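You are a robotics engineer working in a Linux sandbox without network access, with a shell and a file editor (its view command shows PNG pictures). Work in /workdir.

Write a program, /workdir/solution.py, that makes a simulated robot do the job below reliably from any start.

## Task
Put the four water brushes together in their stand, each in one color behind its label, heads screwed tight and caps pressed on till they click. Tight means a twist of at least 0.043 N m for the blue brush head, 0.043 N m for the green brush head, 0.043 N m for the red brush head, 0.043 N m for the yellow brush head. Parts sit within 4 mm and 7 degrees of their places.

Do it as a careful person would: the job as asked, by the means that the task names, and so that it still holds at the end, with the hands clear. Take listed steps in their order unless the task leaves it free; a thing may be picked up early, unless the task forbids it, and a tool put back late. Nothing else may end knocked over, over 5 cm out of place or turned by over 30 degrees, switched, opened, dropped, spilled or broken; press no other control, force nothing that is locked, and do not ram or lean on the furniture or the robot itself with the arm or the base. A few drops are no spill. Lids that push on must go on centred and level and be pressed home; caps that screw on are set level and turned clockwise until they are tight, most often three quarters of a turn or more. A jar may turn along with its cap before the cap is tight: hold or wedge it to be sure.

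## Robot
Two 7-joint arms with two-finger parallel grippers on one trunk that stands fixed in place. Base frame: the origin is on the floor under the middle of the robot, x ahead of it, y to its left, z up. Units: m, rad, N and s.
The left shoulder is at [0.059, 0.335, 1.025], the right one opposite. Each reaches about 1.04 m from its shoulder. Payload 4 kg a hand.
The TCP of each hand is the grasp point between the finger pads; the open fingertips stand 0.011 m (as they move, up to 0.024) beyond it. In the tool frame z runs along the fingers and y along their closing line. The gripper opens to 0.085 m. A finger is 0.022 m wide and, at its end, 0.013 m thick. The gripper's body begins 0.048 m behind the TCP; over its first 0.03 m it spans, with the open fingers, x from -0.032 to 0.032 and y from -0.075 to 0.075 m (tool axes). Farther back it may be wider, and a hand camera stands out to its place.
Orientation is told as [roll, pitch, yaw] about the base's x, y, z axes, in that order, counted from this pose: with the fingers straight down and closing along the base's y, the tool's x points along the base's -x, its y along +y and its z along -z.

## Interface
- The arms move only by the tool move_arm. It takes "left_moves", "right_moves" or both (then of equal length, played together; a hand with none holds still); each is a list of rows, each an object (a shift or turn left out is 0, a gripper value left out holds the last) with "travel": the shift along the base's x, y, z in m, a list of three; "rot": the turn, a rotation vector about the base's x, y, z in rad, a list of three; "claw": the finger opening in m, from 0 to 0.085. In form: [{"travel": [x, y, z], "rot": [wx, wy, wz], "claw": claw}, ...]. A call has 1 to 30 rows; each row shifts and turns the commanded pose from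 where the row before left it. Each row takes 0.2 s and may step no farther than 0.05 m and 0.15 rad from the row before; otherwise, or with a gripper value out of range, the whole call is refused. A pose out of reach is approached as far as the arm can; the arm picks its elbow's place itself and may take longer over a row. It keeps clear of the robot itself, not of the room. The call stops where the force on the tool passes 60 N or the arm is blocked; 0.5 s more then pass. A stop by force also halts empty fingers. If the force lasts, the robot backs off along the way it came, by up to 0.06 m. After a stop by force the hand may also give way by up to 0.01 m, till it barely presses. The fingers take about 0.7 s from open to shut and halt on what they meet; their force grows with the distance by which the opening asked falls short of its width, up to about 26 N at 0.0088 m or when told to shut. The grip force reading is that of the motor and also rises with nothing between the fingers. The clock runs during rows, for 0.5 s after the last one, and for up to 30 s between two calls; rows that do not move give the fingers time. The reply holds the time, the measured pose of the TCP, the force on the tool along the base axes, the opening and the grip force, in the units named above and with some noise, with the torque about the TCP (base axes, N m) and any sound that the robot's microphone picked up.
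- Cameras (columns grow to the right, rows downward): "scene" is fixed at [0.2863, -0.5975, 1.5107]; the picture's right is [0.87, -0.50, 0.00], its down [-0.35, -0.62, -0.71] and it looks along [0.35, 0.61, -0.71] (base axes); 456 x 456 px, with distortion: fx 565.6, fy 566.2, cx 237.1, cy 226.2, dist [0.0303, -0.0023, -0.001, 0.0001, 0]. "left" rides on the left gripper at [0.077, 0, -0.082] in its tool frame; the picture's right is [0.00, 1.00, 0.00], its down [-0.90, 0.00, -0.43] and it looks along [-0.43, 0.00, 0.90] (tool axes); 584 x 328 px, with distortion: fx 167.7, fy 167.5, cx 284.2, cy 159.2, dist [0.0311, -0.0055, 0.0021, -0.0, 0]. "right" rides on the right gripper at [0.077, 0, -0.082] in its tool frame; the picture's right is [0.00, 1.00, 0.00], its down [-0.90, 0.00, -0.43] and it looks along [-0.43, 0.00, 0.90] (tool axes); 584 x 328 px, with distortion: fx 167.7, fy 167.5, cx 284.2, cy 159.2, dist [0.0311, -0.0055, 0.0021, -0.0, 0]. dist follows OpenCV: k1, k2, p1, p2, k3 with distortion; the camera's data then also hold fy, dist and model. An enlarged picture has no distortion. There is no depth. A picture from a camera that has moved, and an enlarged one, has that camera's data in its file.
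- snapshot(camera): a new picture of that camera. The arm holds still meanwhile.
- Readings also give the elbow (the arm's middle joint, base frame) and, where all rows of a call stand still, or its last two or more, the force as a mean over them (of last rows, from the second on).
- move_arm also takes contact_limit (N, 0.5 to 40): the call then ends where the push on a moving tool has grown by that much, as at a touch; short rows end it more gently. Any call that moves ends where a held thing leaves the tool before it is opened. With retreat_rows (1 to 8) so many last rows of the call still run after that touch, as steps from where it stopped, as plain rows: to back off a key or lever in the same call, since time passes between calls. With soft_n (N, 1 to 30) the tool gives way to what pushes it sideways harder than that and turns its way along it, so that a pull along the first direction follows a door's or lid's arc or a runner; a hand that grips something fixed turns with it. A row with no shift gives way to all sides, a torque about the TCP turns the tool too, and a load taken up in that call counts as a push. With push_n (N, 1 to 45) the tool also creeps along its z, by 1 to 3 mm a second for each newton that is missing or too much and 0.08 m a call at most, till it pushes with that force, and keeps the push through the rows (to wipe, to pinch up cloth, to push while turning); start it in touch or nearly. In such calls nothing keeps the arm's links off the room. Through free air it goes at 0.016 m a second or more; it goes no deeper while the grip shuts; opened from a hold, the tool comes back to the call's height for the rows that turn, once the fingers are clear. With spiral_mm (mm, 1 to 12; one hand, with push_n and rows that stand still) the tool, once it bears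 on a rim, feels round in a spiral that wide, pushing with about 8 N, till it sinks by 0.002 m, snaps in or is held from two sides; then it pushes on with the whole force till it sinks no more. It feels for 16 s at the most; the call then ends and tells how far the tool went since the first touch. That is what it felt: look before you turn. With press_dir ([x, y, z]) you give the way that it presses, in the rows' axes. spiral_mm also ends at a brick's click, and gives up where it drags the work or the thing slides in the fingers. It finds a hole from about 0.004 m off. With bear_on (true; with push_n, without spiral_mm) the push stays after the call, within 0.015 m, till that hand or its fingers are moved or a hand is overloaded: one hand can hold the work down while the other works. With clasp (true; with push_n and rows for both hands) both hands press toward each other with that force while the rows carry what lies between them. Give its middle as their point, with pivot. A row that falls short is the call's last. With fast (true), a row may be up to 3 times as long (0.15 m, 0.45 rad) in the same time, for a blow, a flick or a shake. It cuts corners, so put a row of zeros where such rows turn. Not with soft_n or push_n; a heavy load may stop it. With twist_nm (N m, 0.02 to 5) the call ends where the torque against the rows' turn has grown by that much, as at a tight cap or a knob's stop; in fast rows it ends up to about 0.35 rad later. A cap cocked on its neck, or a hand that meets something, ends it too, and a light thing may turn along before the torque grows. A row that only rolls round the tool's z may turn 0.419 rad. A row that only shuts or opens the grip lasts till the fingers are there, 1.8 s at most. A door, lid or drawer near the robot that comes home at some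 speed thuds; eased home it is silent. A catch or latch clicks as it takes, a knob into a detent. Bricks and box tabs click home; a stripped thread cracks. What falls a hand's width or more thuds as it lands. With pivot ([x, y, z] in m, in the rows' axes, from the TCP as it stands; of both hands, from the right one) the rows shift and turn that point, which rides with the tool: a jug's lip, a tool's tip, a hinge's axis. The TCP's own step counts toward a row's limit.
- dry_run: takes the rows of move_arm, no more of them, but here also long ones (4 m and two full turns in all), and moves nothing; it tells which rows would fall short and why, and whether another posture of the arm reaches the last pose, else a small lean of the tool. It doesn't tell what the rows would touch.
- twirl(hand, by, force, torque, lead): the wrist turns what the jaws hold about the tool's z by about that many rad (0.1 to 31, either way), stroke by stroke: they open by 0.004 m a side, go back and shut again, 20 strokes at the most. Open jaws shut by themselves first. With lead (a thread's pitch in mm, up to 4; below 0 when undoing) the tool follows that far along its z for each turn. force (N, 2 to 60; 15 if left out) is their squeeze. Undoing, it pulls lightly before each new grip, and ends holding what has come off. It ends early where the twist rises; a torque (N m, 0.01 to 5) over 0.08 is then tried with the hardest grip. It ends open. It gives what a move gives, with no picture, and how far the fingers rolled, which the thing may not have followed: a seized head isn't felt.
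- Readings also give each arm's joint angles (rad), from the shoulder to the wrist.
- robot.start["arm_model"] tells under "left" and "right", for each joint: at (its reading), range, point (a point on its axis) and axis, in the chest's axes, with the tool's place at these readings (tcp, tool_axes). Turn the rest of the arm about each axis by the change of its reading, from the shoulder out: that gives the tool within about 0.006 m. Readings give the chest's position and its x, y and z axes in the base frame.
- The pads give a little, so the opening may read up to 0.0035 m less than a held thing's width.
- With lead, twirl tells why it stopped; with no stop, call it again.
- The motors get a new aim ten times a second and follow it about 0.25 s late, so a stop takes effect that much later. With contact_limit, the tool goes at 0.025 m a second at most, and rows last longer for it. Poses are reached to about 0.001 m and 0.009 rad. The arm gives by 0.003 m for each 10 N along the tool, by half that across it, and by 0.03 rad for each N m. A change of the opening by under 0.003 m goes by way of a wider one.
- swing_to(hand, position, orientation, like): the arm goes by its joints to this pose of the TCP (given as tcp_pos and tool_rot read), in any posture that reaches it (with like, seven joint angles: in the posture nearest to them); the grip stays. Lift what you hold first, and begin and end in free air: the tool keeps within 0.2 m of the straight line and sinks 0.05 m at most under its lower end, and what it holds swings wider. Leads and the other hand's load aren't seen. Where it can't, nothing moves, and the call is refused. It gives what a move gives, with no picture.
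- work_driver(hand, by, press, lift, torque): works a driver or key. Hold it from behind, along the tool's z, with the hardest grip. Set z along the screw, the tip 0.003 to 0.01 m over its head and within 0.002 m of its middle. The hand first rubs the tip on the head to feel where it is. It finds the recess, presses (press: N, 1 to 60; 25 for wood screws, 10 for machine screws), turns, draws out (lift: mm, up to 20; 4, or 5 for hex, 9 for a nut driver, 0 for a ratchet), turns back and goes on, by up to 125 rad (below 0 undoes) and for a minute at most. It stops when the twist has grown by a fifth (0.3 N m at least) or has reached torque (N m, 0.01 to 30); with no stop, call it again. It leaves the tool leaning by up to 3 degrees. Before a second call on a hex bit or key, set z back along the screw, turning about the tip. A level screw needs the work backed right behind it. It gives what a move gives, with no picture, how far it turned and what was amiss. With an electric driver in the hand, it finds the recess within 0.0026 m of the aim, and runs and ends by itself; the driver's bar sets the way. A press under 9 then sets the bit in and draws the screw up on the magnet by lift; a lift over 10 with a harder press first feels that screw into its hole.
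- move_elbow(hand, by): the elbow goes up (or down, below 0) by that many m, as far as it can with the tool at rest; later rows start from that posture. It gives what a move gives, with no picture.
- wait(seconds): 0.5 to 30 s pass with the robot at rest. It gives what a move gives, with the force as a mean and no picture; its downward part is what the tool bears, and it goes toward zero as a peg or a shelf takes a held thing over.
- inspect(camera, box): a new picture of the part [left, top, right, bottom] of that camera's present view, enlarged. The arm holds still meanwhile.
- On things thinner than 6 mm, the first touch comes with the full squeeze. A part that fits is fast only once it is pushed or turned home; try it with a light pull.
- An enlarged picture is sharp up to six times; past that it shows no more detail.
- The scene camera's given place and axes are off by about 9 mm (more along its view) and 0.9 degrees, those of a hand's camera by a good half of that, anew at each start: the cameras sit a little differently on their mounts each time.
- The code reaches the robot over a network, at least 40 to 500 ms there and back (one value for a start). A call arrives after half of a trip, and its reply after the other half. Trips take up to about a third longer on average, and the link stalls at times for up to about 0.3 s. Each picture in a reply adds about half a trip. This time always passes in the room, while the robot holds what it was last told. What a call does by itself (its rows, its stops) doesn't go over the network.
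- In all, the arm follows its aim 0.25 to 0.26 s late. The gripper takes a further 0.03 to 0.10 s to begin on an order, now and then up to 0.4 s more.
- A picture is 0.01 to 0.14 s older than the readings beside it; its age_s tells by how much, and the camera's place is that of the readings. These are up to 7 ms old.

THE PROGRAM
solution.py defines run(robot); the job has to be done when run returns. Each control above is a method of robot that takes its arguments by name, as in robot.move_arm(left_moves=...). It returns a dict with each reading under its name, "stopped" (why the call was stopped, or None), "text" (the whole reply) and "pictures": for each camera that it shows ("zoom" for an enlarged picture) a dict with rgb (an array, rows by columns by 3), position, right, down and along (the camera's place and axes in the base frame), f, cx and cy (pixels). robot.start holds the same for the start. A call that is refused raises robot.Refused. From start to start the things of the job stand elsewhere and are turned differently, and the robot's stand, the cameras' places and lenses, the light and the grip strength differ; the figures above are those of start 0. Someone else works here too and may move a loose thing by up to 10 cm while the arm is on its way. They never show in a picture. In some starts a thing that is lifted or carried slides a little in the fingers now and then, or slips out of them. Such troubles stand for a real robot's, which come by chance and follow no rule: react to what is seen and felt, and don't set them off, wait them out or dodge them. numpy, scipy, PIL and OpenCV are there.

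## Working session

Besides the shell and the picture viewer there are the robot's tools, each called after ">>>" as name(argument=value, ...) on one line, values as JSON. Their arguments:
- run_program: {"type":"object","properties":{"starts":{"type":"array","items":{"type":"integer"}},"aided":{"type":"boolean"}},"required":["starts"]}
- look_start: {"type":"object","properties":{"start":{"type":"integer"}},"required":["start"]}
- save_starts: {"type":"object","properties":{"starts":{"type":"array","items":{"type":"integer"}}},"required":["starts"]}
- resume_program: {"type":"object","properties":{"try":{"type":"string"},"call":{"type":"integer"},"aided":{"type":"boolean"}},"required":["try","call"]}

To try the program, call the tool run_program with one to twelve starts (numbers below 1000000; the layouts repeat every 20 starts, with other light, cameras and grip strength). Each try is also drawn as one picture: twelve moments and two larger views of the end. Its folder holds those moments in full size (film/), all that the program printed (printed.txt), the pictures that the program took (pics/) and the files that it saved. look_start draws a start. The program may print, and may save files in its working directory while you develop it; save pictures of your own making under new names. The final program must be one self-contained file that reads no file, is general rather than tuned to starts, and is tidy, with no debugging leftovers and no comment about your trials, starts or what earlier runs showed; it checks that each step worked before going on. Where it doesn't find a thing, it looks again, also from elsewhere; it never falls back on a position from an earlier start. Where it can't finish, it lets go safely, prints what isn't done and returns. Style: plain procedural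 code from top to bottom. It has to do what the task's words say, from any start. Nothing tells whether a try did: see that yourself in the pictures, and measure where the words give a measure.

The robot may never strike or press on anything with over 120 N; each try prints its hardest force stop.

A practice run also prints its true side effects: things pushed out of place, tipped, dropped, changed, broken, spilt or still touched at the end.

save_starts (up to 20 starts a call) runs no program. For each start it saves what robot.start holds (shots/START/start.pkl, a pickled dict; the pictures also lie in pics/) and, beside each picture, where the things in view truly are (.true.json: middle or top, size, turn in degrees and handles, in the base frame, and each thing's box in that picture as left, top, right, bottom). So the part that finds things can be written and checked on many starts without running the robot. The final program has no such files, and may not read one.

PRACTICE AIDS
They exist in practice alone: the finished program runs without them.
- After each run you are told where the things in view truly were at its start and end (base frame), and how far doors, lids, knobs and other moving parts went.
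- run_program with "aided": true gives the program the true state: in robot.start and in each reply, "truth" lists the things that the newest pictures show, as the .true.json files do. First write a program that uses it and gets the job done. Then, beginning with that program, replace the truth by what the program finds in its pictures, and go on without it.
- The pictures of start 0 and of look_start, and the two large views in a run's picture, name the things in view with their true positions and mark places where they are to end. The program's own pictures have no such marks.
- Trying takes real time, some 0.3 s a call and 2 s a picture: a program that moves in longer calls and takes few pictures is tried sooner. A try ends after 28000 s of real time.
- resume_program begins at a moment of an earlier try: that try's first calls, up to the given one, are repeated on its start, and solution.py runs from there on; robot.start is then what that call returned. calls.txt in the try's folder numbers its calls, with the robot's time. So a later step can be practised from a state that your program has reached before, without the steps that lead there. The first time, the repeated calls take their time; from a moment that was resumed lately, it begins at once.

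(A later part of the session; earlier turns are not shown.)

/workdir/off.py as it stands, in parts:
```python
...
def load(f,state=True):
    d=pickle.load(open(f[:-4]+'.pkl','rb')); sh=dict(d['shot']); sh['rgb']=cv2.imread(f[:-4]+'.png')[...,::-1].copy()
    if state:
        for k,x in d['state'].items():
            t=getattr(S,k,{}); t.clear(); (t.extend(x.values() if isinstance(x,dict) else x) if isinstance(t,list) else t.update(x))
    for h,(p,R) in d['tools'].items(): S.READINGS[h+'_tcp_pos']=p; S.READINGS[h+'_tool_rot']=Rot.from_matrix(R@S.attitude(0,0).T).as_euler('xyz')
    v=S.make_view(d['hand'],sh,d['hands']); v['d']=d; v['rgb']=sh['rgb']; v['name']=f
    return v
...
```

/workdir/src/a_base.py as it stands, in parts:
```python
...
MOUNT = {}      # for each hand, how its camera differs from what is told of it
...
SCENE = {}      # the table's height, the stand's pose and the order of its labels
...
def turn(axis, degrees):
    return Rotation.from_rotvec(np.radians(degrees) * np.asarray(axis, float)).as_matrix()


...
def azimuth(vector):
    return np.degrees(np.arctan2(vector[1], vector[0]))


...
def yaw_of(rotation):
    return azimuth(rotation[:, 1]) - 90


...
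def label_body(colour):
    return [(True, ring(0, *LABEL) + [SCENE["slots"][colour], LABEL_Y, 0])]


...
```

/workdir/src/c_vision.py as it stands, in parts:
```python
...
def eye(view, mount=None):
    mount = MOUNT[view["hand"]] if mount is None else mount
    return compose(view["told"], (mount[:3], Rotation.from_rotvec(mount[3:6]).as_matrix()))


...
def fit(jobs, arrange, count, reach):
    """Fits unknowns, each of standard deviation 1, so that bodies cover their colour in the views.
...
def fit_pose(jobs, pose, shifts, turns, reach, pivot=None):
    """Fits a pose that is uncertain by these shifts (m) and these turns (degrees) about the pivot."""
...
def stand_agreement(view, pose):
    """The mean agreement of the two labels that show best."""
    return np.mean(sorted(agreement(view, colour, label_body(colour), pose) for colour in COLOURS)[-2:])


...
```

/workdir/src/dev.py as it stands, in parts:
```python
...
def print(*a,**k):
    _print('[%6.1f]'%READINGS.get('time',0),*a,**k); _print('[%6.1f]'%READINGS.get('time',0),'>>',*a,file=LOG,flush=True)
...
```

View /workdir/runs/018_start14/film.png

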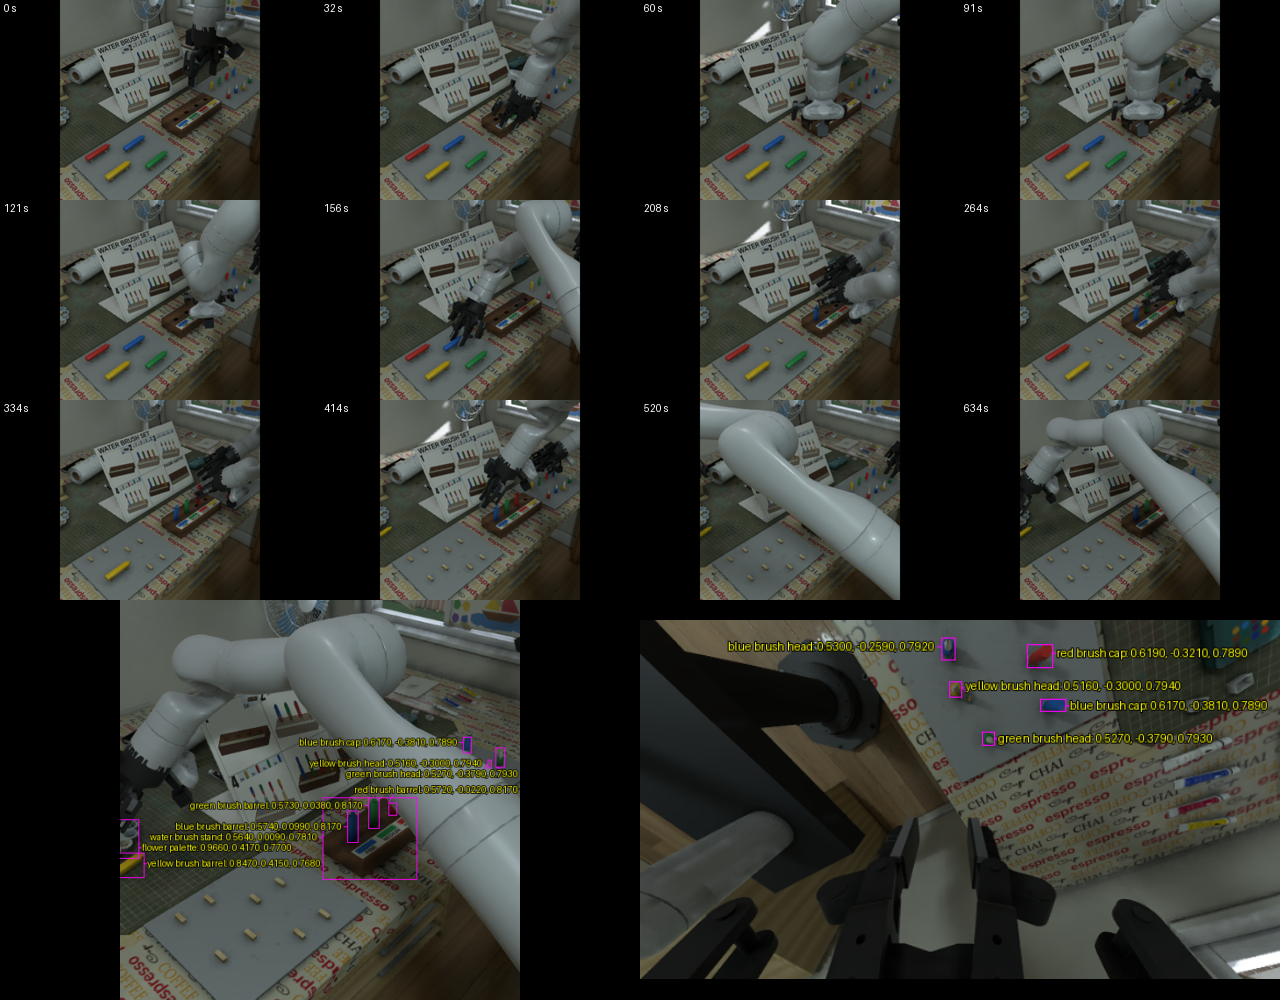

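```bash
cd /workdir; for s in 2 3 6 8 9 10 11 12 13 14 15 16; do echo "== $s"; grep "# calibrate" runs/018_start$s/log.txt | cut -c10-150; grep "# fit_stand" runs/018_start$s/log.txt | python -c "
import sys,re,numpy as np
a=[];f=0
for l in sys.stdin:
    m=re.search(r'\((True|False), \[(.*?)\], \[(.*?)\], (\S+), \[(.*?)\], (\S+)\)',l)
    p=np.array(eval(m[3])); t=np.array(eval(m[5]))*1000; a.append((*(p-t)[:2],min(eval('['+m[2]+']')))); f+=m[1]=='False'
a=np.array(a); print('   n',len(a),'false',f,'err mean',a[:,:2].mean(0).round(1),'sd',a[:,:2].std(0).round(1),'score pct',np.percentile(a[:,2],[0,10,50]).round(2))
"; done; python - <<'E'
import glob,json,numpy as np
for s in range(20):
    T={}
    for f in glob.glob(f'shots/{s}/pics/*.true.json'):
        j=json.load(open(f)); 
        for t in (j if isinstance(j,list) else j.get('things',[])): T[t['name']]=t
    if s==0: print(T.keys()); print(T['water brush stand'])
    st=np.array(T['water brush stand']['centre'])
    out=[]
    for ks in (('barrel',),('head','cap')):
        P=np.array([t['centre'] for n,t in T.items() if n.split()[-1] in ks and 'brush' in n])
        out.append((len(P),(P.mean(0)-st)[:2].round(3).tolist(),np.ptp(P,axis=0)[:2].round(3).tolist()) if len(P) else None)
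    print(s,st[:2],T['water brush stand']['yaw'],out,[ (n,t['centre'],t.get('size')) for n,t in T.items() if 'board' in n or 'tray' in n])
E
```

```text
== 2
   # calibrate (2.1s) ('left', [3.2, 1.6, 1.4, 5.1, -6.5, -0.3, 8.1], [556.5, 39.8, 801.9], -93.15, ['blue', 'green', 'red', 'yellow'])
   # calibrate (1.9s) ('right', [2.6, 0.3, 0.3, 3.8, 4.3, -2.4, -3.6], [556.4, 40.0, 802.2], -93.01, ['blue', 'green', 'red', 'yellow'])
   n 45 false 0 err mean [0.4 0.3] sd [0.3 0.4] score pct [0.52 0.79 0.87]
== 3
   # calibrate (1.8s) ('left', [-1.0, 6.1, -7.8, 4.7, 9.1, 0.9, 5.7], [555.6, 9.0, 801.7], -82.7, ['blue', 'green', 'red', 'yellow'])
   # calibrate (1.9s) ('right', [6.5, -0.6, 3.9, 4.0, 7.3, -1.7, -2.1], [555.7, 9.2, 802.2], -82.67, ['blue', 'green', 'red', 'yellow'])
   n 46 false 0 err mean [0.3 0.2] sd [0.3 0.3] score pct [0.69 0.78 0.84]
== 6
   # calibrate (2.0s) ('left', [-2.9, -0.5, 4.3, 8.8, -15.6, 3.5, 5.2], [581.9, -60.2, 801.7], -91.34, ['blue', 'green', 'red', 'yellow'])
   # calibrate (1.9s) ('right', [1.7, -3.0, 1.8, 2.7, 3.1, 5.9, -4.0], [581.6, -60.2, 802.4], -91.09, ['blue', 'green', 'red', 'yellow'])
   n 40 false 1 err mean [0.4 0.3] sd [0.5 0.6] score pct [0.37 0.62 0.88]
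== 8
   # calibrate (1.9s) ('left', [0.5, -4.0, -13.4, 0.6, 2.3, 1.9, 5.1], [674.6, 1.6, 802.0], -91.56, ['blue', 'green', 'red', 'yellow'])
   # calibrate (2.0s) ('right', [3.0, 3.2, 1.6, -1.7, 1.2, -2.9, 3.0], [674.5, 1.8, 802.0], -91.42, ['blue', 'green', 'red', 'yellow'])
   n 43 false 0 err mean [ 0.3 -0. ] sd [0.5 0.5] score pct [0.45 0.72 0.85]
== 9
   # calibrate (2.1s) ('left', [-3.3, -0.3, 10.1, -5.6, 9.8, 6.5, 1.5], [535.0, 43.7, 802.2], -76.11, ['blue', 'green', 'red', 'yellow'])
   # calibrate (1.8s) ('right', [-3.0, -4.9, -2.5, 8.3, -5.1, -2.5, -1.7], [534.8, 43.9, 802.1], -75.89, ['blue', 'green', 'red', 'yellow'])
   n 40 false 0 err mean [ 0.6 -0.3] sd [0.3 0.4] score pct [0.65 0.79 0.86]
== 10
   # calibrate (2.1s) ('left', [-4.0, -0.6, 4.6, 8.0, -6.4, 7.6, 4.5], [594.7, -13.3, 802.1], -88.19, ['blue', 'green', 'red', 'yellow'])
   # calibrate (1.8s) ('right', [1.8, 0.9, 1.8, 1.1, 3.6, 3.8, 2.0], [594.5, -13.2, 802.1], -88.08, ['blue', 'green', 'red', 'yellow'])
   n 46 false 0 err mean [0.5 0. ] sd [0.3 0.3] score pct [0.66 0.82 0.89]
== 11
   # calibrate (1.8s) ('left', [3.5, -0.7, -9.7, -6.6, 1.4, 2.3, 0.4], [683.6, -2.2, 801.8], -103.79, ['blue', 'green', 'red', 'yellow'])
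   # calibrate (1.8s) ('right', [1.0, -4.3, -4.2, 0.7, -4.8, 3.0, -2.1], [683.6, -2.0, 802.3], -103.47, ['blue', 'green', 'red', 'yellow'])
   n 49 false 2 err mean [0.5 0.3] sd [0.6 0.4] score pct [0.23 0.65 0.86]
== 12
   # calibrate (1.8s) ('left', [1.5, -1.5, 7.8, 0.9, -4.7, 7.3, 6.8], [561.1, -45.9, 801.7], -98.01, ['blue', 'green', 'red', 'yellow'])
   # calibrate (2.0s) ('right', [-4.5, -3.2, 1.3, 7.6, -0.7, 1.3, -4.9], [560.9, -45.7, 801.9], -97.95, ['blue', 'green', 'red', 'yellow'])
   n 23 false 1 err mean [ 0.7 -0.9] sd [0.4 0.6] score pct [0.35 0.68 0.82]
== 13
   # calibrate (2.2s) ('left', [2.2, 8.2, 3.1, 10.4, -5.9, 5.3, 4.4], [567.3, 1.4, 802.1], -89.76, ['blue', 'green', 'red', 'yellow'])
   # calibrate (1.8s) ('right', [5.4, 0.3, 2.6, 9.3, 6.0, -1.5, 2.5], [567.1, 1.6, 802.2], -89.36, ['blue', 'green', 'red', 'yellow'])
   n 25 false 5 err mean [-0.3 -0.6] sd [0.8 0.6] score pct [0.07 0.18 0.84]
== 14
   # calibrate (2.1s) ('left', [8.1, -2.6, -2.1, -4.1, -7.0, 12.2, -7.0], [564.8, 8.0, 801.8], -91.66, ['blue', 'green', 'red', 'yellow'])
   # calibrate (2.0s) ('right', [6.2, 1.2, 2.2, 2.8, -4.6, -1.6, -2.0], [564.7, 8.1, 802.1], -91.34, ['blue', 'green', 'red', 'yellow'])
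   n 15 false 0 err mean [ 0.7 -0.5] sd [0.5 0.3] score pct [0.57 0.67 0.88]
== 15
   # calibrate (1.9s) ('left', [0.9, -5.9, 5.8, 3.6, -3.8, -4.6, 0.3], [659.1, -4.4, 802.2], -90.64, ['blue', 'green', 'red', 'yellow'])
   # calibrate (1.9s) ('right', [-0.2, 0.2, 0.3, 16.9, 1.8, -13.6, 11.0], [659.3, -4.4, 802.0], -90.44, ['blue', 'green', 'red', 'yellow'])
   n 48 false 1 err mean [ 0.2 -0.4] sd [0.5 0.6] score pct [0.31 0.73 0.89]
== 16
   # calibrate (2.1s) ('left', [-2.1, -2.3, -3.5, 9.6, -7.6, 7.0, 6.5], [612.5, -57.7, 802.2], -87.35, ['blue', 'green', 'red', 'yellow'])
   # calibrate (1.9s) ('right', [7.7, 1.5, 5.6, 1.1, -0.7, -2.5, -3.0], [612.5, -57.6, 802.0], -87.4, ['blue', 'green', 'red', 'yellow'])
   n 18 false 0 err mean [ 0.4 -0.7] sd [0.2 0.4] score pct [0.8  0.82 0.91]
dict_keys(['water brush stand', 'blue brush barrel', 'green brush barrel', 'red brush barrel', 'yellow brush barrel', 'blue brush head', 'blue brush cap', 'green brush head', 'green brush cap', 'red brush head', 'red brush cap', 'yellow brush head', 'yellow brush cap', 'brush barrel board', 'brush head board', 'water brush leaflet'])
{'name': 'water brush stand', 'centre': [0.628, 0.061, 0.781], 'size': [0.25, 0.1, 0.042], 'yaw': 107.0, 'tilt': 0, 'foot_top_z': [0.76, 0.802], 'box': [150, 137, 281, 207]}
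0 [0.628 0.061] 107.0 [(4, [-0.004, 0.314], [0.167, 0.112]), (8, [-0.005, -0.311], [0.09, 0.18])] [('brush barrel board', [0.624, 0.369, 0.768], [0.28, 0.235, 0.016]), ('brush head board', [0.628, -0.25, 0.771], [0.28, 0.235, 0.022])]
1 [ 0.625 -0.061] -95.0 [(4, [-0.046, 0.299], [0.167, 0.112]), (8, [-0.061, -0.303], [0.099, 0.183])] [('brush barrel board', [0.578, 0.232, 0.768], [0.28, 0.235, 0.016]), ('brush head board', [0.572, -0.362, 0.771], [0.28, 0.235, 0.022])]
2 [0.556 0.04 ] -93.0 [(4, [0.02, 0.316], [0.16, 0.113]), (8, [0.012, -0.304], [0.102, 0.182])] [('brush head board', [0.579, -0.26, 0.771], [0.28, 0.235, 0.022]), ('brush barrel board', [0.576, 0.35, 0.768], [0.28, 0.235, 0.016])]
3 [0.555 0.009] -83.0 [(4, [-0.027, 0.297], [0.162, 0.11]), (8, [-0.035, -0.3], [0.108, 0.188])] [('brush head board', [0.525, -0.291, 0.771], [0.28, 0.235, 0.022]), ('brush barrel board', [0.528, 0.3, 0.768], [0.28, 0.235, 0.016])]
4 [0.567 0.012] -86.0 [(4, [0.011, 0.294], [0.162, 0.11]), (8, [0.007, -0.31], [0.115, 0.18])] [('brush head board', [0.578, -0.3, 0.771], [0.28, 0.235, 0.022]), ('brush barrel board', [0.578, 0.3, 0.768], [0.28, 0.235, 0.016])]
5 [ 0.691 -0.005] -79.0 [(4, [-0.018, 0.302], [0.163, 0.11]), (8, [-0.016, -0.292], [0.112, 0.183])] [('brush head board', [0.678, -0.3, 0.771], [0.28, 0.235, 0.022]), ('brush barrel board', [0.672, 0.291, 0.768], [0.28, 0.235, 0.016])]
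6 [ 0.581 -0.06 ] -91.0 [(4, [-0.06, 0.308], [0.167, 0.112]), (8, [-0.056, -0.292], [0.105, 0.185])] [('brush head board', [0.529, -0.351, 0.771], [0.28, 0.235, 0.022]), ('brush barrel board', [0.52, 0.242, 0.768], [0.28, 0.235, 0.016])]
7 [ 0.466 -0.039] -94.0 [(4, [-0.007, 0.292], [0.16, 0.113]), (8, [0.008, -0.324], [0.098, 0.194])] [('brush head board', [0.478, -0.365, 0.771], [0.28, 0.235, 0.022]), ('brush barrel board', [0.459, 0.246, 0.768], [0.28, 0.235, 0.016])]
8 [0.674 0.001] -92.0 [(4, [0.006, 0.319], [0.165, 0.112]), (8, [-0.001, -0.301], [0.09, 0.18])] [('brush head board', [0.678, -0.3, 0.771], [0.28, 0.235, 0.022]), ('brush barrel board', [0.68, 0.314, 0.768], [0.28, 0.235, 0.016])]
9 [0.534 0.044] -76.0 [(4, [-0.016, 0.31], [0.171, 0.114]), (8, [-0.013, -0.297], [0.111, 0.167])] [('brush head board', [0.528, -0.25, 0.771], [0.28, 0.235, 0.022]), ('brush barrel board', [0.518, 0.348, 0.768], [0.28, 0.235, 0.016])]
10 [ 0.594 -0.013] -88.0 [(4, [-0.021, 0.312], [0.156, 0.119]), (8, [-0.019, -0.288], [0.105, 0.18])] [('brush barrel board', [0.574, 0.293, 0.768], [0.28, 0.235, 0.016]), ('brush head board', [0.578, -0.3, 0.771], [0.28, 0.235, 0.022])]
11 [ 0.683 -0.002] -103.0 [(4, [-0.023, 0.314], [0.161, 0.111]), (8, [-0.018, -0.298], [0.108, 0.178])] [('brush barrel board', [0.661, 0.306, 0.768], [0.28, 0.235, 0.016]), ('brush head board', [0.678, -0.3, 0.771], [0.28, 0.235, 0.022])]
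12 [ 0.56  -0.045] -98.0 [(4, [0.016, 0.316], [0.168, 0.113]), (8, [0.011, -0.3], [0.107, 0.189])] [('brush head board', [0.571, -0.345, 0.771], [0.28, 0.235, 0.022]), ('brush barrel board', [0.576, 0.264, 0.768], [0.28, 0.235, 0.016])]
13 [0.567 0.002] -89.0 [(4, [-0.032, 0.323], [0.16, 0.114]), (8, [-0.047, -0.33], [0.107, 0.183])] [('brush head board', [0.527, -0.329, 0.771], [0.28, 0.235, 0.022])]
14 [0.564 0.009] -91.0 [(4, [0.019, 0.318], [0.163, 0.111]), (8, [0.009, -0.297], [0.105, 0.182])] [('brush barrel board', [0.582, 0.322, 0.768], [0.28, 0.235, 0.016]), ('brush head board', [0.579, -0.29, 0.771], [0.28, 0.235, 0.022])]
15 [ 0.659 -0.004] -90.0 [(4, [-0.031, 0.327], [0.169, 0.114]), (8, [-0.041, -0.292], [0.093, 0.18])] [('brush head board', [0.622, -0.296, 0.771], [0.28, 0.235, 0.022]), ('brush barrel board', [0.628, 0.317, 0.768], [0.28, 0.235, 0.016])]
16 [ 0.612 -0.057] -87.0 [(4, [-0.04, 0.323], [0.162, 0.11]), (8, [-0.036, -0.29], [0.106, 0.18])] [('brush head board', [0.578, -0.35, 0.771], [0.28, 0.235, 0.022]), ('brush barrel board', [0.572, 0.26, 0.768], [0.28, 0.235, 0.016])]
17 [0.597 0.098] -76.0 [(4, [-0.015, 0.316], [0.167, 0.112]), (8, [-0.027, -0.296], [0.09, 0.18])] [('brush head board', [0.578, -0.2, 0.771], [0.28, 0.235, 0.022]), ('brush barrel board', [0.581, 0.408, 0.768], [0.28, 0.235, 0.016])]
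18 [ 0.559 -0.001] 111.0 [(4, [0.015, 0.309], [0.163, 0.111]), (8, [0.009, -0.297], [0.104, 0.195])] [('brush head board', [0.578, -0.3, 0.771], [0.28, 0.235, 0.022]), ('brush barrel board', [0.574, 0.302, 0.768], [0.28, 0.235, 0.016])]
19 [ 0.513 -0.017] -92.0 [(4, [-0.033, 0.306], [0.163, 0.111]), (8, [-0.05, -0.31], [0.107, 0.188])] [('brush head board', [0.471, -0.326, 0.771], [0.28, 0.235, 0.022])]
```

```bash
cd /workdir; cat > e.py <<'E'
from off import *
import sys
for run,h in (('018_start13','left'),('018_start6','left'),('018_start11','left'),('018_start12','right')):
    fs=[f for f in sorted(glob.glob(f'runs/{run}/v*_{h}.png')) if any(k in f for k in('calib','aim','check_home','check_stack'))]
    cal=[f for f in fs if 'calib' in f]; rest=[f for f in fs if 'calib' not in f][:9]
    V=[load(f) for f in cal+rest]; load(rest[0])
    st=S.SCENE['stand']; m0=S.MOUNT[h].copy()
    print(run,h,'mount',m0*1000,st[0]*1000,S.azimuth(st[1][:,0]))
    print('  before',[round(float(S.stand_agreement(v,st)),2) for v in V])
    for v in V[:5]+V[5::3]:
        o=S.eye(v)[0]-st[0]; print('    ',v['name'][-26:],'dist %.2f bearing %.0f elev %.0f'%(np.linalg.norm(o),S.azimuth(o),np.degrees(np.arcsin(o[2]/np.linalg.norm(o)))),'f',round(v['f']), 'yaw/tilt %.0f %.0f'%(S.yaw_of(v['d']['tools'][h][1]),np.degrees(np.arcsin(-v['d']['tools'][h][1][2,0]))))
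    def arrange(u):
        return (st[0]+u[:3]*[.01,.01,.005],S.turn(S.UP,3*u[3])@st[1]),m0+u[4:]*[.005,.005,.005,.008,.008,.008,.006]
    jobs=[(v,c,S.label_body(c)) for v in V for c in S.COLOURS]
    p,m=S.fit(jobs,arrange,11,.004); S.MOUNT[h]=m
    print('  refit',m*1000,p[0]*1000,S.azimuth(p[1][:,0])); print('  after',[round(float(S.stand_agreement(v,p)),2) for v in V])
E
python e.py
```

```text
018_start13 left mount [ 2.21   8.224  3.135 10.416 -5.86   5.343  4.381] [567.149   1.617 802.248] -89.36277863297438
  before [0.77, 0.7, 0.8, 0.74, 0.69, 0.71, 0.62, 0.75, 0.69, 0.43, 0.23, 0.38, 0.62, 0.14]
     calibration_views_left.png dist 0.22 bearing -164 elev 45 f 455 yaw/tilt 20 35
     calibration_views_left.png dist 0.22 bearing 126 elev 69 f 279 yaw/tilt -260 -22
     calibration_views_left.png dist 0.22 bearing 174 elev 54 f 468 yaw/tilt -190 -35
     calibration_views_left.png dist 0.25 bearing -164 elev 86 f 553 yaw/tilt -180 -0
     calibration_views_left.png dist 0.19 bearing 98 elev 42 f 351 yaw/tilt -95 45
     /v014_check_stack_left.png dist 0.24 bearing 132 elev 26 f 665 yaw/tilt -45 50
     /v033_check_stack_left.png dist 0.18 bearing -173 elev 36 f 518 yaw/tilt -15 60
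     _start13/v045_aim_left.png dist 0.38 bearing 93 elev 21 f 633 yaw/tilt -90 60
  refit [ 1.207  6.226  3.996 -0.202  1.565 -0.066 -4.83 ] [567.21    1.583 802.023] -89.30309618035625
  after [0.81, 0.78, 0.88, 0.81, 0.89, 0.91, 0.87, 0.86, 0.91, 0.83, 0.88, 0.82, 0.81, 0.84]
018_start6 left mount [ -2.865  -0.495   4.323   8.838 -15.617   3.498   5.211] [581.594 -60.17  802.385] -91.08914487419248
  before [0.78, 0.72, 0.84, 0.82, 0.64, 0.7, 0.74, 0.73, 0.56, 0.69, 0.38, 0.33, 0.59, 0.59]
     calibration_views_left.png dist 0.21 bearing -165 elev 44 f 455 yaw/tilt 20 35
     calibration_views_left.png dist 0.22 bearing 117 elev 70 f 281 yaw/tilt -260 -22
     calibration_views_left.png dist 0.21 bearing 167 elev 57 f 468 yaw/tilt -190 -35
     calibration_views_left.png dist 0.24 bearing 99 elev 88 f 553 yaw/tilt -180 -0
     calibration_views_left.png dist 0.19 bearing 96 elev 38 f 351 yaw/tilt -95 45
     /v014_check_stack_left.png dist 0.23 bearing 133 elev 24 f 665 yaw/tilt -45 50
     /v031_check_stack_left.png dist 0.17 bearing 119 elev 34 f 386 yaw/tilt -75 50
     6/v048_check_home_left.png dist 0.37 bearing 78 elev 20 f 663 yaw/tilt -105 60
  refit [ -4.     -1.961   5.768   0.996 -10.229   0.964  -4.18 ] [581.698 -59.893 802.23 ] -91.11500353161985
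  after [0.87, 0.64, 0.86, 0.85, 0.85, 0.9, 0.88, 0.86, 0.85, 0.9, 0.76, 0.78, 0.81, 0.81]
018_start11 left mount [ 3.485 -0.697 -9.724 -6.605  1.449  2.254  0.42 ] [683.583  -2.026 802.261] -103.47250149548249
  before [0.8, 0.77, 0.82, 0.8, 0.72, 0.79, 0.88, 0.8, 0.77, 0.9, 0.53, 0.19, 0.17, 0.62]
     calibration_views_left.png dist 0.23 bearing -165 elev 43 f 385 yaw/tilt 20 35
     calibration_views_left.png dist 0.23 bearing 125 elev 72 f 288 yaw/tilt -260 -22
     calibration_views_left.png dist 0.21 bearing 173 elev 66 f 423 yaw/tilt -190 -25
     calibration_views_left.png dist 0.26 bearing -16 elev 89 f 559 yaw/tilt -180 0
     calibration_views_left.png dist 0.20 bearing 93 elev 37 f 349 yaw/tilt -95 45
     /v014_check_stack_left.png dist 0.23 bearing 128 elev 26 f 679 yaw/tilt -60 40
     /v030_check_stack_left.png dist 0.20 bearing 164 elev 30 f 471 yaw/tilt -15 60
     _start11/v052_aim_left.png dist 0.32 bearing 111 elev 22 f 472 yaw/tilt -30 60
  refit [  3.411  -1.849 -10.266 -10.935   2.738  -1.853   5.038] [683.587  -2.025 801.996] -103.5960245339363
  after [0.83, 0.82, 0.86, 0.77, 0.84, 0.89, 0.93, 0.91, 0.89, 0.91, 0.85, 0.85, 0.85, 0.81]
018_start12 right mount [-4.535 -3.227  1.256  7.565 -0.675  1.254 -4.935] [561.412 -46.301 801.867] -97.96789491049317
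  before [0.69, 0.49, 0.53, 0.55, 0.61, 0.67, 0.6, 0.35, 0.48, 0.56, 0.4, 0.57, 0.36, 0.31]
     alibration_views_right.png dist 0.22 bearing 163 elev 43 f 448 yaw/tilt -20 35
     alibration_views_right.png dist 0.22 bearing -129 elev 73 f 279 yaw/tilt -100 -22
     alibration_views_right.png dist 0.22 bearing -177 elev 58 f 480 yaw/tilt -170 -35
     alibration_views_right.png dist 0.25 bearing 74 elev 88 f 554 yaw/tilt -180 0
     alibration_views_right.png dist 0.18 bearing -94 elev 39 f 351 yaw/tilt -265 45
     start12/v018_aim_right.png dist 0.11 bearing -85 elev 34 f 366 yaw/tilt 60 60
     start12/v027_aim_right.png dist 0.17 bearing -90 elev 22 f 368 yaw/tilt 60 60
     /v034_check_home_right.png dist 0.22 bearing -92 elev 17 f 364 yaw/tilt 60 60
  refit [-4.058 -2.491  1.084 11.862 -4.034  2.044  0.012] [560.783 -45.656 801.922] -98.1230667431491
  after [0.82, 0.74, 0.83, 0.83, 0.84, 0.79, 0.82, 0.79, 0.78, 0.8, 0.78, 0.81, 0.8, 0.81]
```

```bash
cd /workdir; cat > e.py <<'E'
from off import *
import sys
W=np.array([.005,.005,.005,.008,.008,.008,.006])
def cal(V,st,m0,reach):
    def arrange(u):
        return (st[0]+u[:3]*[.01,.01,.005],S.turn(S.UP,3*u[3])@st[1]),m0+u[4:]*W
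    jobs=[(v,c,S.label_body(c)) for v in V for c in S.COLOURS]
    return S.fit(jobs,arrange,11,reach)
for run,h in (('018_start13','left'),('018_start6','left'),('018_start11','left'),('018_start12','right')):
    fs=[f for f in sorted(glob.glob(f'runs/{run}/v*_{h}.png')) if any(k in f for k in('calib','aim','check_home','check_stack'))]
    c=[f for f in fs if 'calib' in f]; rest=[f for f in fs if 'calib' not in f][:9]
    V=[load(f) for f in c+rest]; load(rest[0])
    st=S.SCENE['stand']; m0=S.MOUNT[h].copy()
    print(run,h,'mount',m0*1000)
    def show(n,p,m):
        S.MOUNT[h]=m; print('  %-8s'%n,m*1000,p[0]*1000,'%.2f'%S.azimuth(p[1][:,0]),[round(float(S.stand_agreement(v,p)),2) for v in V])
    p,m=cal(V[:5],st,m0,.002); show('again',p,m)
    p,m=cal(V[:5],p,m,.001); show('again',p,m)
    p,m=cal(V[:5],p,m,.001); show('again',p,m)
    S.MOUNT[h]=m0; p,m=cal(V[:6],st,m0,.002); show('+1',p,m)
    p,m=cal(V,st,m0,.004); show('all',p,m)
    p,m=cal(V[:5],p,m,.0005); show('back',p,m)
E
python e.py
```

```text
018_start13 left mount [ 2.21   8.224  3.135 10.416 -5.86   5.343  4.381]
  again    [ 2.271  8.328  3.061 10.915 -6.288  5.726  4.881] [567.358   1.34  802.044] -89.79 [0.82, 0.81, 0.89, 0.88, 0.91, 0.81, 0.32, 0.83, 0.61, 0.4, 0.13, 0.13, 0.66, 0.01]
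  again    [ 2.28   8.38   2.983 11.17  -6.367  5.834  5.357] [567.362   1.334 802.038] -89.80 [0.82, 0.81, 0.89, 0.88, 0.91, 0.81, 0.31, 0.83, 0.61, 0.4, 0.12, 0.13, 0.66, 0.01]
  again    [ 2.281  8.397  2.964 11.256 -6.374  5.845  5.498] [567.363   1.334 802.037] -89.80 [0.82, 0.8, 0.89, 0.88, 0.91, 0.81, 0.31, 0.83, 0.61, 0.4, 0.12, 0.13, 0.66, 0.01]
  +1       [ 1.388  6.602  4.222  1.735  0.943 -1.171 -5.618] [567.231   1.587 802.072] -89.29 [0.82, 0.8, 0.89, 0.84, 0.9, 0.91, 0.89, 0.84, 0.9, 0.85, 0.86, 0.79, 0.75, 0.73]
  all      [ 1.206  6.224  3.999 -0.213  1.568 -0.068 -4.855] [567.21    1.583 802.023] -89.30 [0.81, 0.78, 0.88, 0.81, 0.89, 0.91, 0.87, 0.86, 0.91, 0.83, 0.88, 0.82, 0.81, 0.84]
  back     [ 2.236  8.204  3.169 10.27  -6.009  5.415  4.005] [567.351   1.35  802.054] -89.77 [0.82, 0.81, 0.89, 0.87, 0.91, 0.82, 0.34, 0.83, 0.63, 0.41, 0.13, 0.15, 0.67, 0.01]
018_start6 left mount [ -2.865  -0.495   4.323   8.838 -15.617   3.498   5.211]
  again    [ -2.8    -0.366   4.147   9.523 -16.061   3.976   6.365] [581.922 -60.216 801.684] -91.37 [0.87, 0.78, 0.89, 0.87, 0.9, 0.82, 0.85, 0.73, 0.61, 0.41, 0.64, 0.65, 0.69, 0.69]
  again    [ -2.78   -0.308   4.069   9.786 -16.216   4.228   6.736] [581.924 -60.232 801.67 ] -91.39 [0.87, 0.79, 0.89, 0.86, 0.9, 0.82, 0.85, 0.71, 0.6, 0.39, 0.63, 0.64, 0.69, 0.69]
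  again    [ -2.776  -0.297   4.055   9.834 -16.249   4.272   6.802] [581.925 -60.235 801.668] -91.39 [0.87, 0.79, 0.89, 0.86, 0.9, 0.81, 0.85, 0.71, 0.59, 0.39, 0.63, 0.64, 0.69, 0.69]
  +1       [ -3.111  -1.962   5.633   1.214 -15.018   3.55   -4.023] [581.774 -60.067 802.019] -91.37 [0.87, 0.73, 0.87, 0.86, 0.88, 0.9, 0.75, 0.76, 0.69, 0.75, 0.53, 0.58, 0.76, 0.77]
  all      [ -4.001  -1.962   5.77    0.984 -10.223   0.968  -4.199] [581.697 -59.891 802.231] -91.11 [0.87, 0.64, 0.86, 0.85, 0.85, 0.9, 0.88, 0.87, 0.85, 0.9, 0.76, 0.78, 0.81, 0.81]
  back     [ -2.842  -0.494   4.371   8.796 -15.817   3.812   4.753] [581.916 -60.209 801.697] -91.36 [0.87, 0.79, 0.89, 0.87, 0.9, 0.82, 0.85, 0.75, 0.62, 0.44, 0.64, 0.66, 0.69, 0.69]
018_start11 left mount [ 3.485 -0.697 -9.724 -6.605  1.449  2.254  0.42 ]
  again    [ 3.493 -0.681 -9.755 -6.5    1.396  2.307  0.651] [683.606  -2.251 801.831] -103.80 [0.83, 0.84, 0.87, 0.88, 0.9, 0.65, 0.88, 0.86, 0.85, 0.92, 0.17, 0.24, 0.24, 0.76]
  again    [ 3.493 -0.676 -9.76  -6.481  1.382  2.339  0.679] [683.606  -2.252 801.831] -103.80 [0.83, 0.84, 0.87, 0.88, 0.9, 0.65, 0.88, 0.86, 0.85, 0.92, 0.16, 0.24, 0.23, 0.75]
  again    [ 3.493 -0.675 -9.762 -6.472  1.385  2.33   0.692] [683.606  -2.251 801.831] -103.80 [0.83, 0.84, 0.87, 0.88, 0.9, 0.65, 0.88, 0.86, 0.85, 0.92, 0.16, 0.24, 0.23, 0.75]
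  +1       [  3.431  -1.953  -8.078 -12.384   1.814   0.628  -8.574] [683.562  -2.117 802.184] -103.73 [0.8, 0.82, 0.87, 0.85, 0.86, 0.91, 0.92, 0.87, 0.85, 0.88, 0.64, 0.38, 0.37, 0.63]
  all      [  3.412  -1.85  -10.262 -10.942   2.737  -1.856   5.017] [683.587  -2.025 801.997] -103.60 [0.83, 0.82, 0.87, 0.78, 0.84, 0.89, 0.93, 0.91, 0.89, 0.91, 0.85, 0.85, 0.85, 0.81]
  back     [ 3.487 -0.657 -9.819 -6.373  1.441  2.248  1.02 ] [683.607  -2.25  801.827] -103.79 [0.83, 0.84, 0.87, 0.88, 0.9, 0.65, 0.88, 0.86, 0.85, 0.92, 0.17, 0.25, 0.25, 0.76]
018_start12 right mount [-4.535 -3.227  1.256  7.565 -0.675  1.254 -4.935]
  again    [-4.541 -3.248  1.324  7.45  -0.645  1.273 -5.35 ] [560.895 -45.747 801.867] -97.95 [0.85, 0.74, 0.85, 0.85, 0.84, 0.59, 0.65, 0.75, 0.69, 0.74, 0.68, 0.75, 0.63, 0.49]
  again    [-4.542 -3.247  1.33   7.449 -0.63   1.248 -5.4  ] [560.895 -45.747 801.868] -97.94 [0.85, 0.74, 0.85, 0.85, 0.84, 0.59, 0.65, 0.75, 0.69, 0.74, 0.68, 0.75, 0.62, 0.49]
  again    [-4.548 -3.249  1.332  7.438 -0.607  1.264 -5.417] [560.894 -45.747 801.868] -97.94 [0.85, 0.74, 0.85, 0.85, 0.84, 0.59, 0.65, 0.75, 0.69, 0.74, 0.68, 0.75, 0.62, 0.49]
  +1       [-4.314 -3.025  1.591  8.87  -2.936  4.149 -5.663] [560.9   -45.778 801.819] -98.16 [0.83, 0.73, 0.85, 0.85, 0.85, 0.81, 0.73, 0.67, 0.66, 0.72, 0.64, 0.77, 0.79, 0.44]
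  all      [-4.059 -2.49   1.081 11.865 -4.031  2.048  0.029] [560.783 -45.656 801.922] -98.12 [0.82, 0.74, 0.83, 0.83, 0.84, 0.79, 0.82, 0.79, 0.78, 0.8, 0.78, 0.81, 0.8, 0.81]
  back     [-4.543 -3.201  1.232  7.682 -0.648  1.296 -4.821] [560.895 -45.749 801.865] -97.95 [0.85, 0.74, 0.85, 0.85, 0.84, 0.61, 0.66, 0.75, 0.68, 0.74, 0.67, 0.74, 0.62, 0.49]
```

```bash
cd /workdir; cat > e.py <<'E'
from off import *
import sys
W=np.array([.005,.005,.005,.008,.008,.008,.006])
def cal(V,st,reach):
    def arrange(u):
        return (st[0]+u[:3]*[.01,.01,.005],S.turn(S.UP,3*u[3])@st[1]),u[4:]*W
    jobs=[(v,c,S.label_body(c)) for v in V for c in S.COLOURS]
    return S.fit(jobs,arrange,11,reach)
for s in sys.argv[1:]:
  for h in ('left','right'):
    run='018_start'+s
    fs=[f for f in sorted(glob.glob(f'runs/{run}/v*_{h}.png')) if any(k in f for k in('calib','aim','check_home','check_stack'))]
    c=[f for f in fs if 'calib' in f]; rest=[f for f in fs if 'calib' not in f][:12]
    V=[load(f) for f in c]; R=[load(f) for f in rest]; load(rest[0])
    st=S.SCENE['stand']
    far=[v for v in R if 'aim' in v['name']]; cs=[v for v in R if 'check_stack' in v['name']]
    if not far or not cs: continue
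    far=max(far,key=lambda v:np.linalg.norm(S.eye(v)[0]-st[0]))
    for n,U in (('5',V),('7',V+[far,cs[0]])):
        S.MOUNT[h]=np.zeros(7); p,m=cal(U,st,.009); S.MOUNT[h]=m
        sc=[S.stand_agreement(v,S.fit_pose([(v,c,S.label_body(c)) for c in S.COLOURS],p,.0003*np.eye(3)[:2],.1*S.UP,.001)) for v in R]
        print(s,h,n,(m*1000).round(1),(p[0]*1000).round(1),'%.2f'%S.azimuth(p[1][:,0]),'min %.2f mean %.2f'%(min(sc),np.mean(sc)),flush=True)
E
export OMP_NUM_THREADS=1; (python e.py 2 6 8 13 > v/1.txt &  python e.py 9 11 12 15 > v/2.txt; wait); cat v/1.txt v/2.txt
```

```text
2 left 5 [ 3.2  1.6  1.4  5.1 -6.5 -0.3  8.1] [556.5  39.8 801.9] -93.15 min 0.87 mean 0.89
2 left 7 [ 3.   0.2  3.1 -2.4 -6.4  1.5 -3.9] [556.4  39.8 802.3] -93.27 min 0.87 mean 0.89
2 right 5 [ 2.6  0.3  0.3  3.8  4.3 -2.4 -3.6] [556.4  40.  802.2] -93.01 min 0.87 mean 0.89
2 right 7 [ 3.1  0.3  0.1  3.8  0.8 -0.8 -1.6] [556.4  40.  802.2] -93.18 min 0.88 mean 0.90
6 left 5 [ -2.9  -0.5   4.3   8.8 -15.6   3.5   5.2] [581.9 -60.2 801.7] -91.34 min 0.79 mean 0.85
6 left 7 [ -3.5  -1.8   6.2   1.7 -12.7   1.9  -7.4] [581.8 -60.  802.1] -91.21 min 0.82 mean 0.86
6 right 5 [ 1.7 -3.   1.8  2.7  3.1  5.9 -4. ] [581.6 -60.2 802.4] -91.09 min 0.88 mean 0.91
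6 right 7 [ 1.7 -2.9  1.3  3.8  3.   5.  -0.3] [581.6 -60.1 802.4] -91.05 min 0.88 mean 0.90
8 left 5 [  0.5  -4.  -13.4   0.6   2.3   1.9   5.1] [674.6   1.6 802. ] -91.56 min 0.78 mean 0.86
8 left 7 [  0.5  -4.8 -12.   -4.1   0.2   7.6  -4.3] [674.4   1.6 802.4] -91.94 min 0.80 mean 0.87
8 right 5 [ 3.   3.2  1.6 -1.6  1.2 -2.9  3. ] [674.5   1.8 802. ] -91.42 min 0.86 mean 0.91
8 right 7 [ 3.7  2.8  1.5 -3.2 -3.3 -0.1  4.1] [674.4   1.7 802.3] -91.67 min 0.89 mean 0.92
13 left 5 [ 2.2  8.2  3.1 10.4 -5.9  5.3  4.4] [567.3   1.4 802.1] -89.76 min 0.64 mean 0.80
13 left 7 [ 1.4  6.   4.6 -1.5  0.8 -0.2 -9.3] [567.2   1.6 802.1] -89.35 min 0.85 mean 0.87
13 right 5 [ 5.4  0.3  2.6  9.4  6.  -1.5  2.5] [567.1   1.6 802.2] -89.36 min 0.84 mean 0.88
13 right 7 [ 5.4 -0.6  3.5  4.4  5.6 -0.5 -5.4] [567.1   1.6 802.3] -89.41 min 0.86 mean 0.89
9 left 5 [-3.3 -0.3 10.1 -5.6  9.8  6.5  1.5] [535.   43.7 802.2] -76.11 min 0.84 mean 0.88
9 left 7 [-3.8 -0.7 10.9 -7.6 13.6  2.6 -2.3] [534.9  43.7 802.3] -75.82 min 0.86 mean 0.89
9 right 5 [-3.  -4.9 -2.5  8.3 -5.1 -2.5 -1.7] [534.8  43.9 802.1] -75.89 min 0.79 mean 0.85
9 right 7 [-2.8 -4.9 -2.5  8.2 -6.6 -0.5 -2.1] [534.8  43.9 802.2] -76.05 min 0.79 mean 0.85
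11 left 5 [ 3.5 -0.7 -9.7 -6.6  1.5  2.2  0.4] [683.6  -2.2 801.8] -103.79 min 0.81 mean 0.87
11 left 7 [  3.2  -1.9  -8.7 -11.6   3.9  -1.9  -4. ] [683.6  -2.1 802.1] -103.56 min 0.83 mean 0.87
11 right 5 [ 1.  -4.3 -4.2  0.7 -4.8  3.  -2.1] [683.6  -2.  802.3] -103.47 min 0.86 mean 0.89
11 right 7 [ 1.1 -4.5 -4.   0.7 -5.5  3.2 -0.3] [683.6  -2.  802.2] -103.51 min 0.85 mean 0.89
12 right 5 [-4.5 -3.2  1.3  7.6 -0.7  1.3 -4.9] [560.9 -45.7 801.9] -97.95 min 0.79 mean 0.82
12 right 7 [-3.7 -2.8  0.8 10.1 -4.9  0.6  0.3] [560.8 -45.7 802. ] -98.03 min 0.79 mean 0.81
15 left 5 [ 0.9 -5.9  5.8  3.6 -3.8 -4.6  0.4] [659.1  -4.4 802.2] -90.64 min 0.87 mean 0.90
15 left 7 [ 0.4 -6.1  6.4  2.8 -0.4 -8.3 -2.7] [659.1  -4.4 802.5] -90.38 min 0.86 mean 0.90
15 right 5 [ -0.2   0.2   0.3  16.9   1.8 -13.6  11. ] [659.3  -4.4 802. ] -90.44 min 0.89 mean 0.92
15 right 7 [ -0.4  -1.2   2.1   9.6   3.4 -14.9  -1.4] [659.2  -4.4 802.2] -90.31 min 0.89 mean 0.91
```

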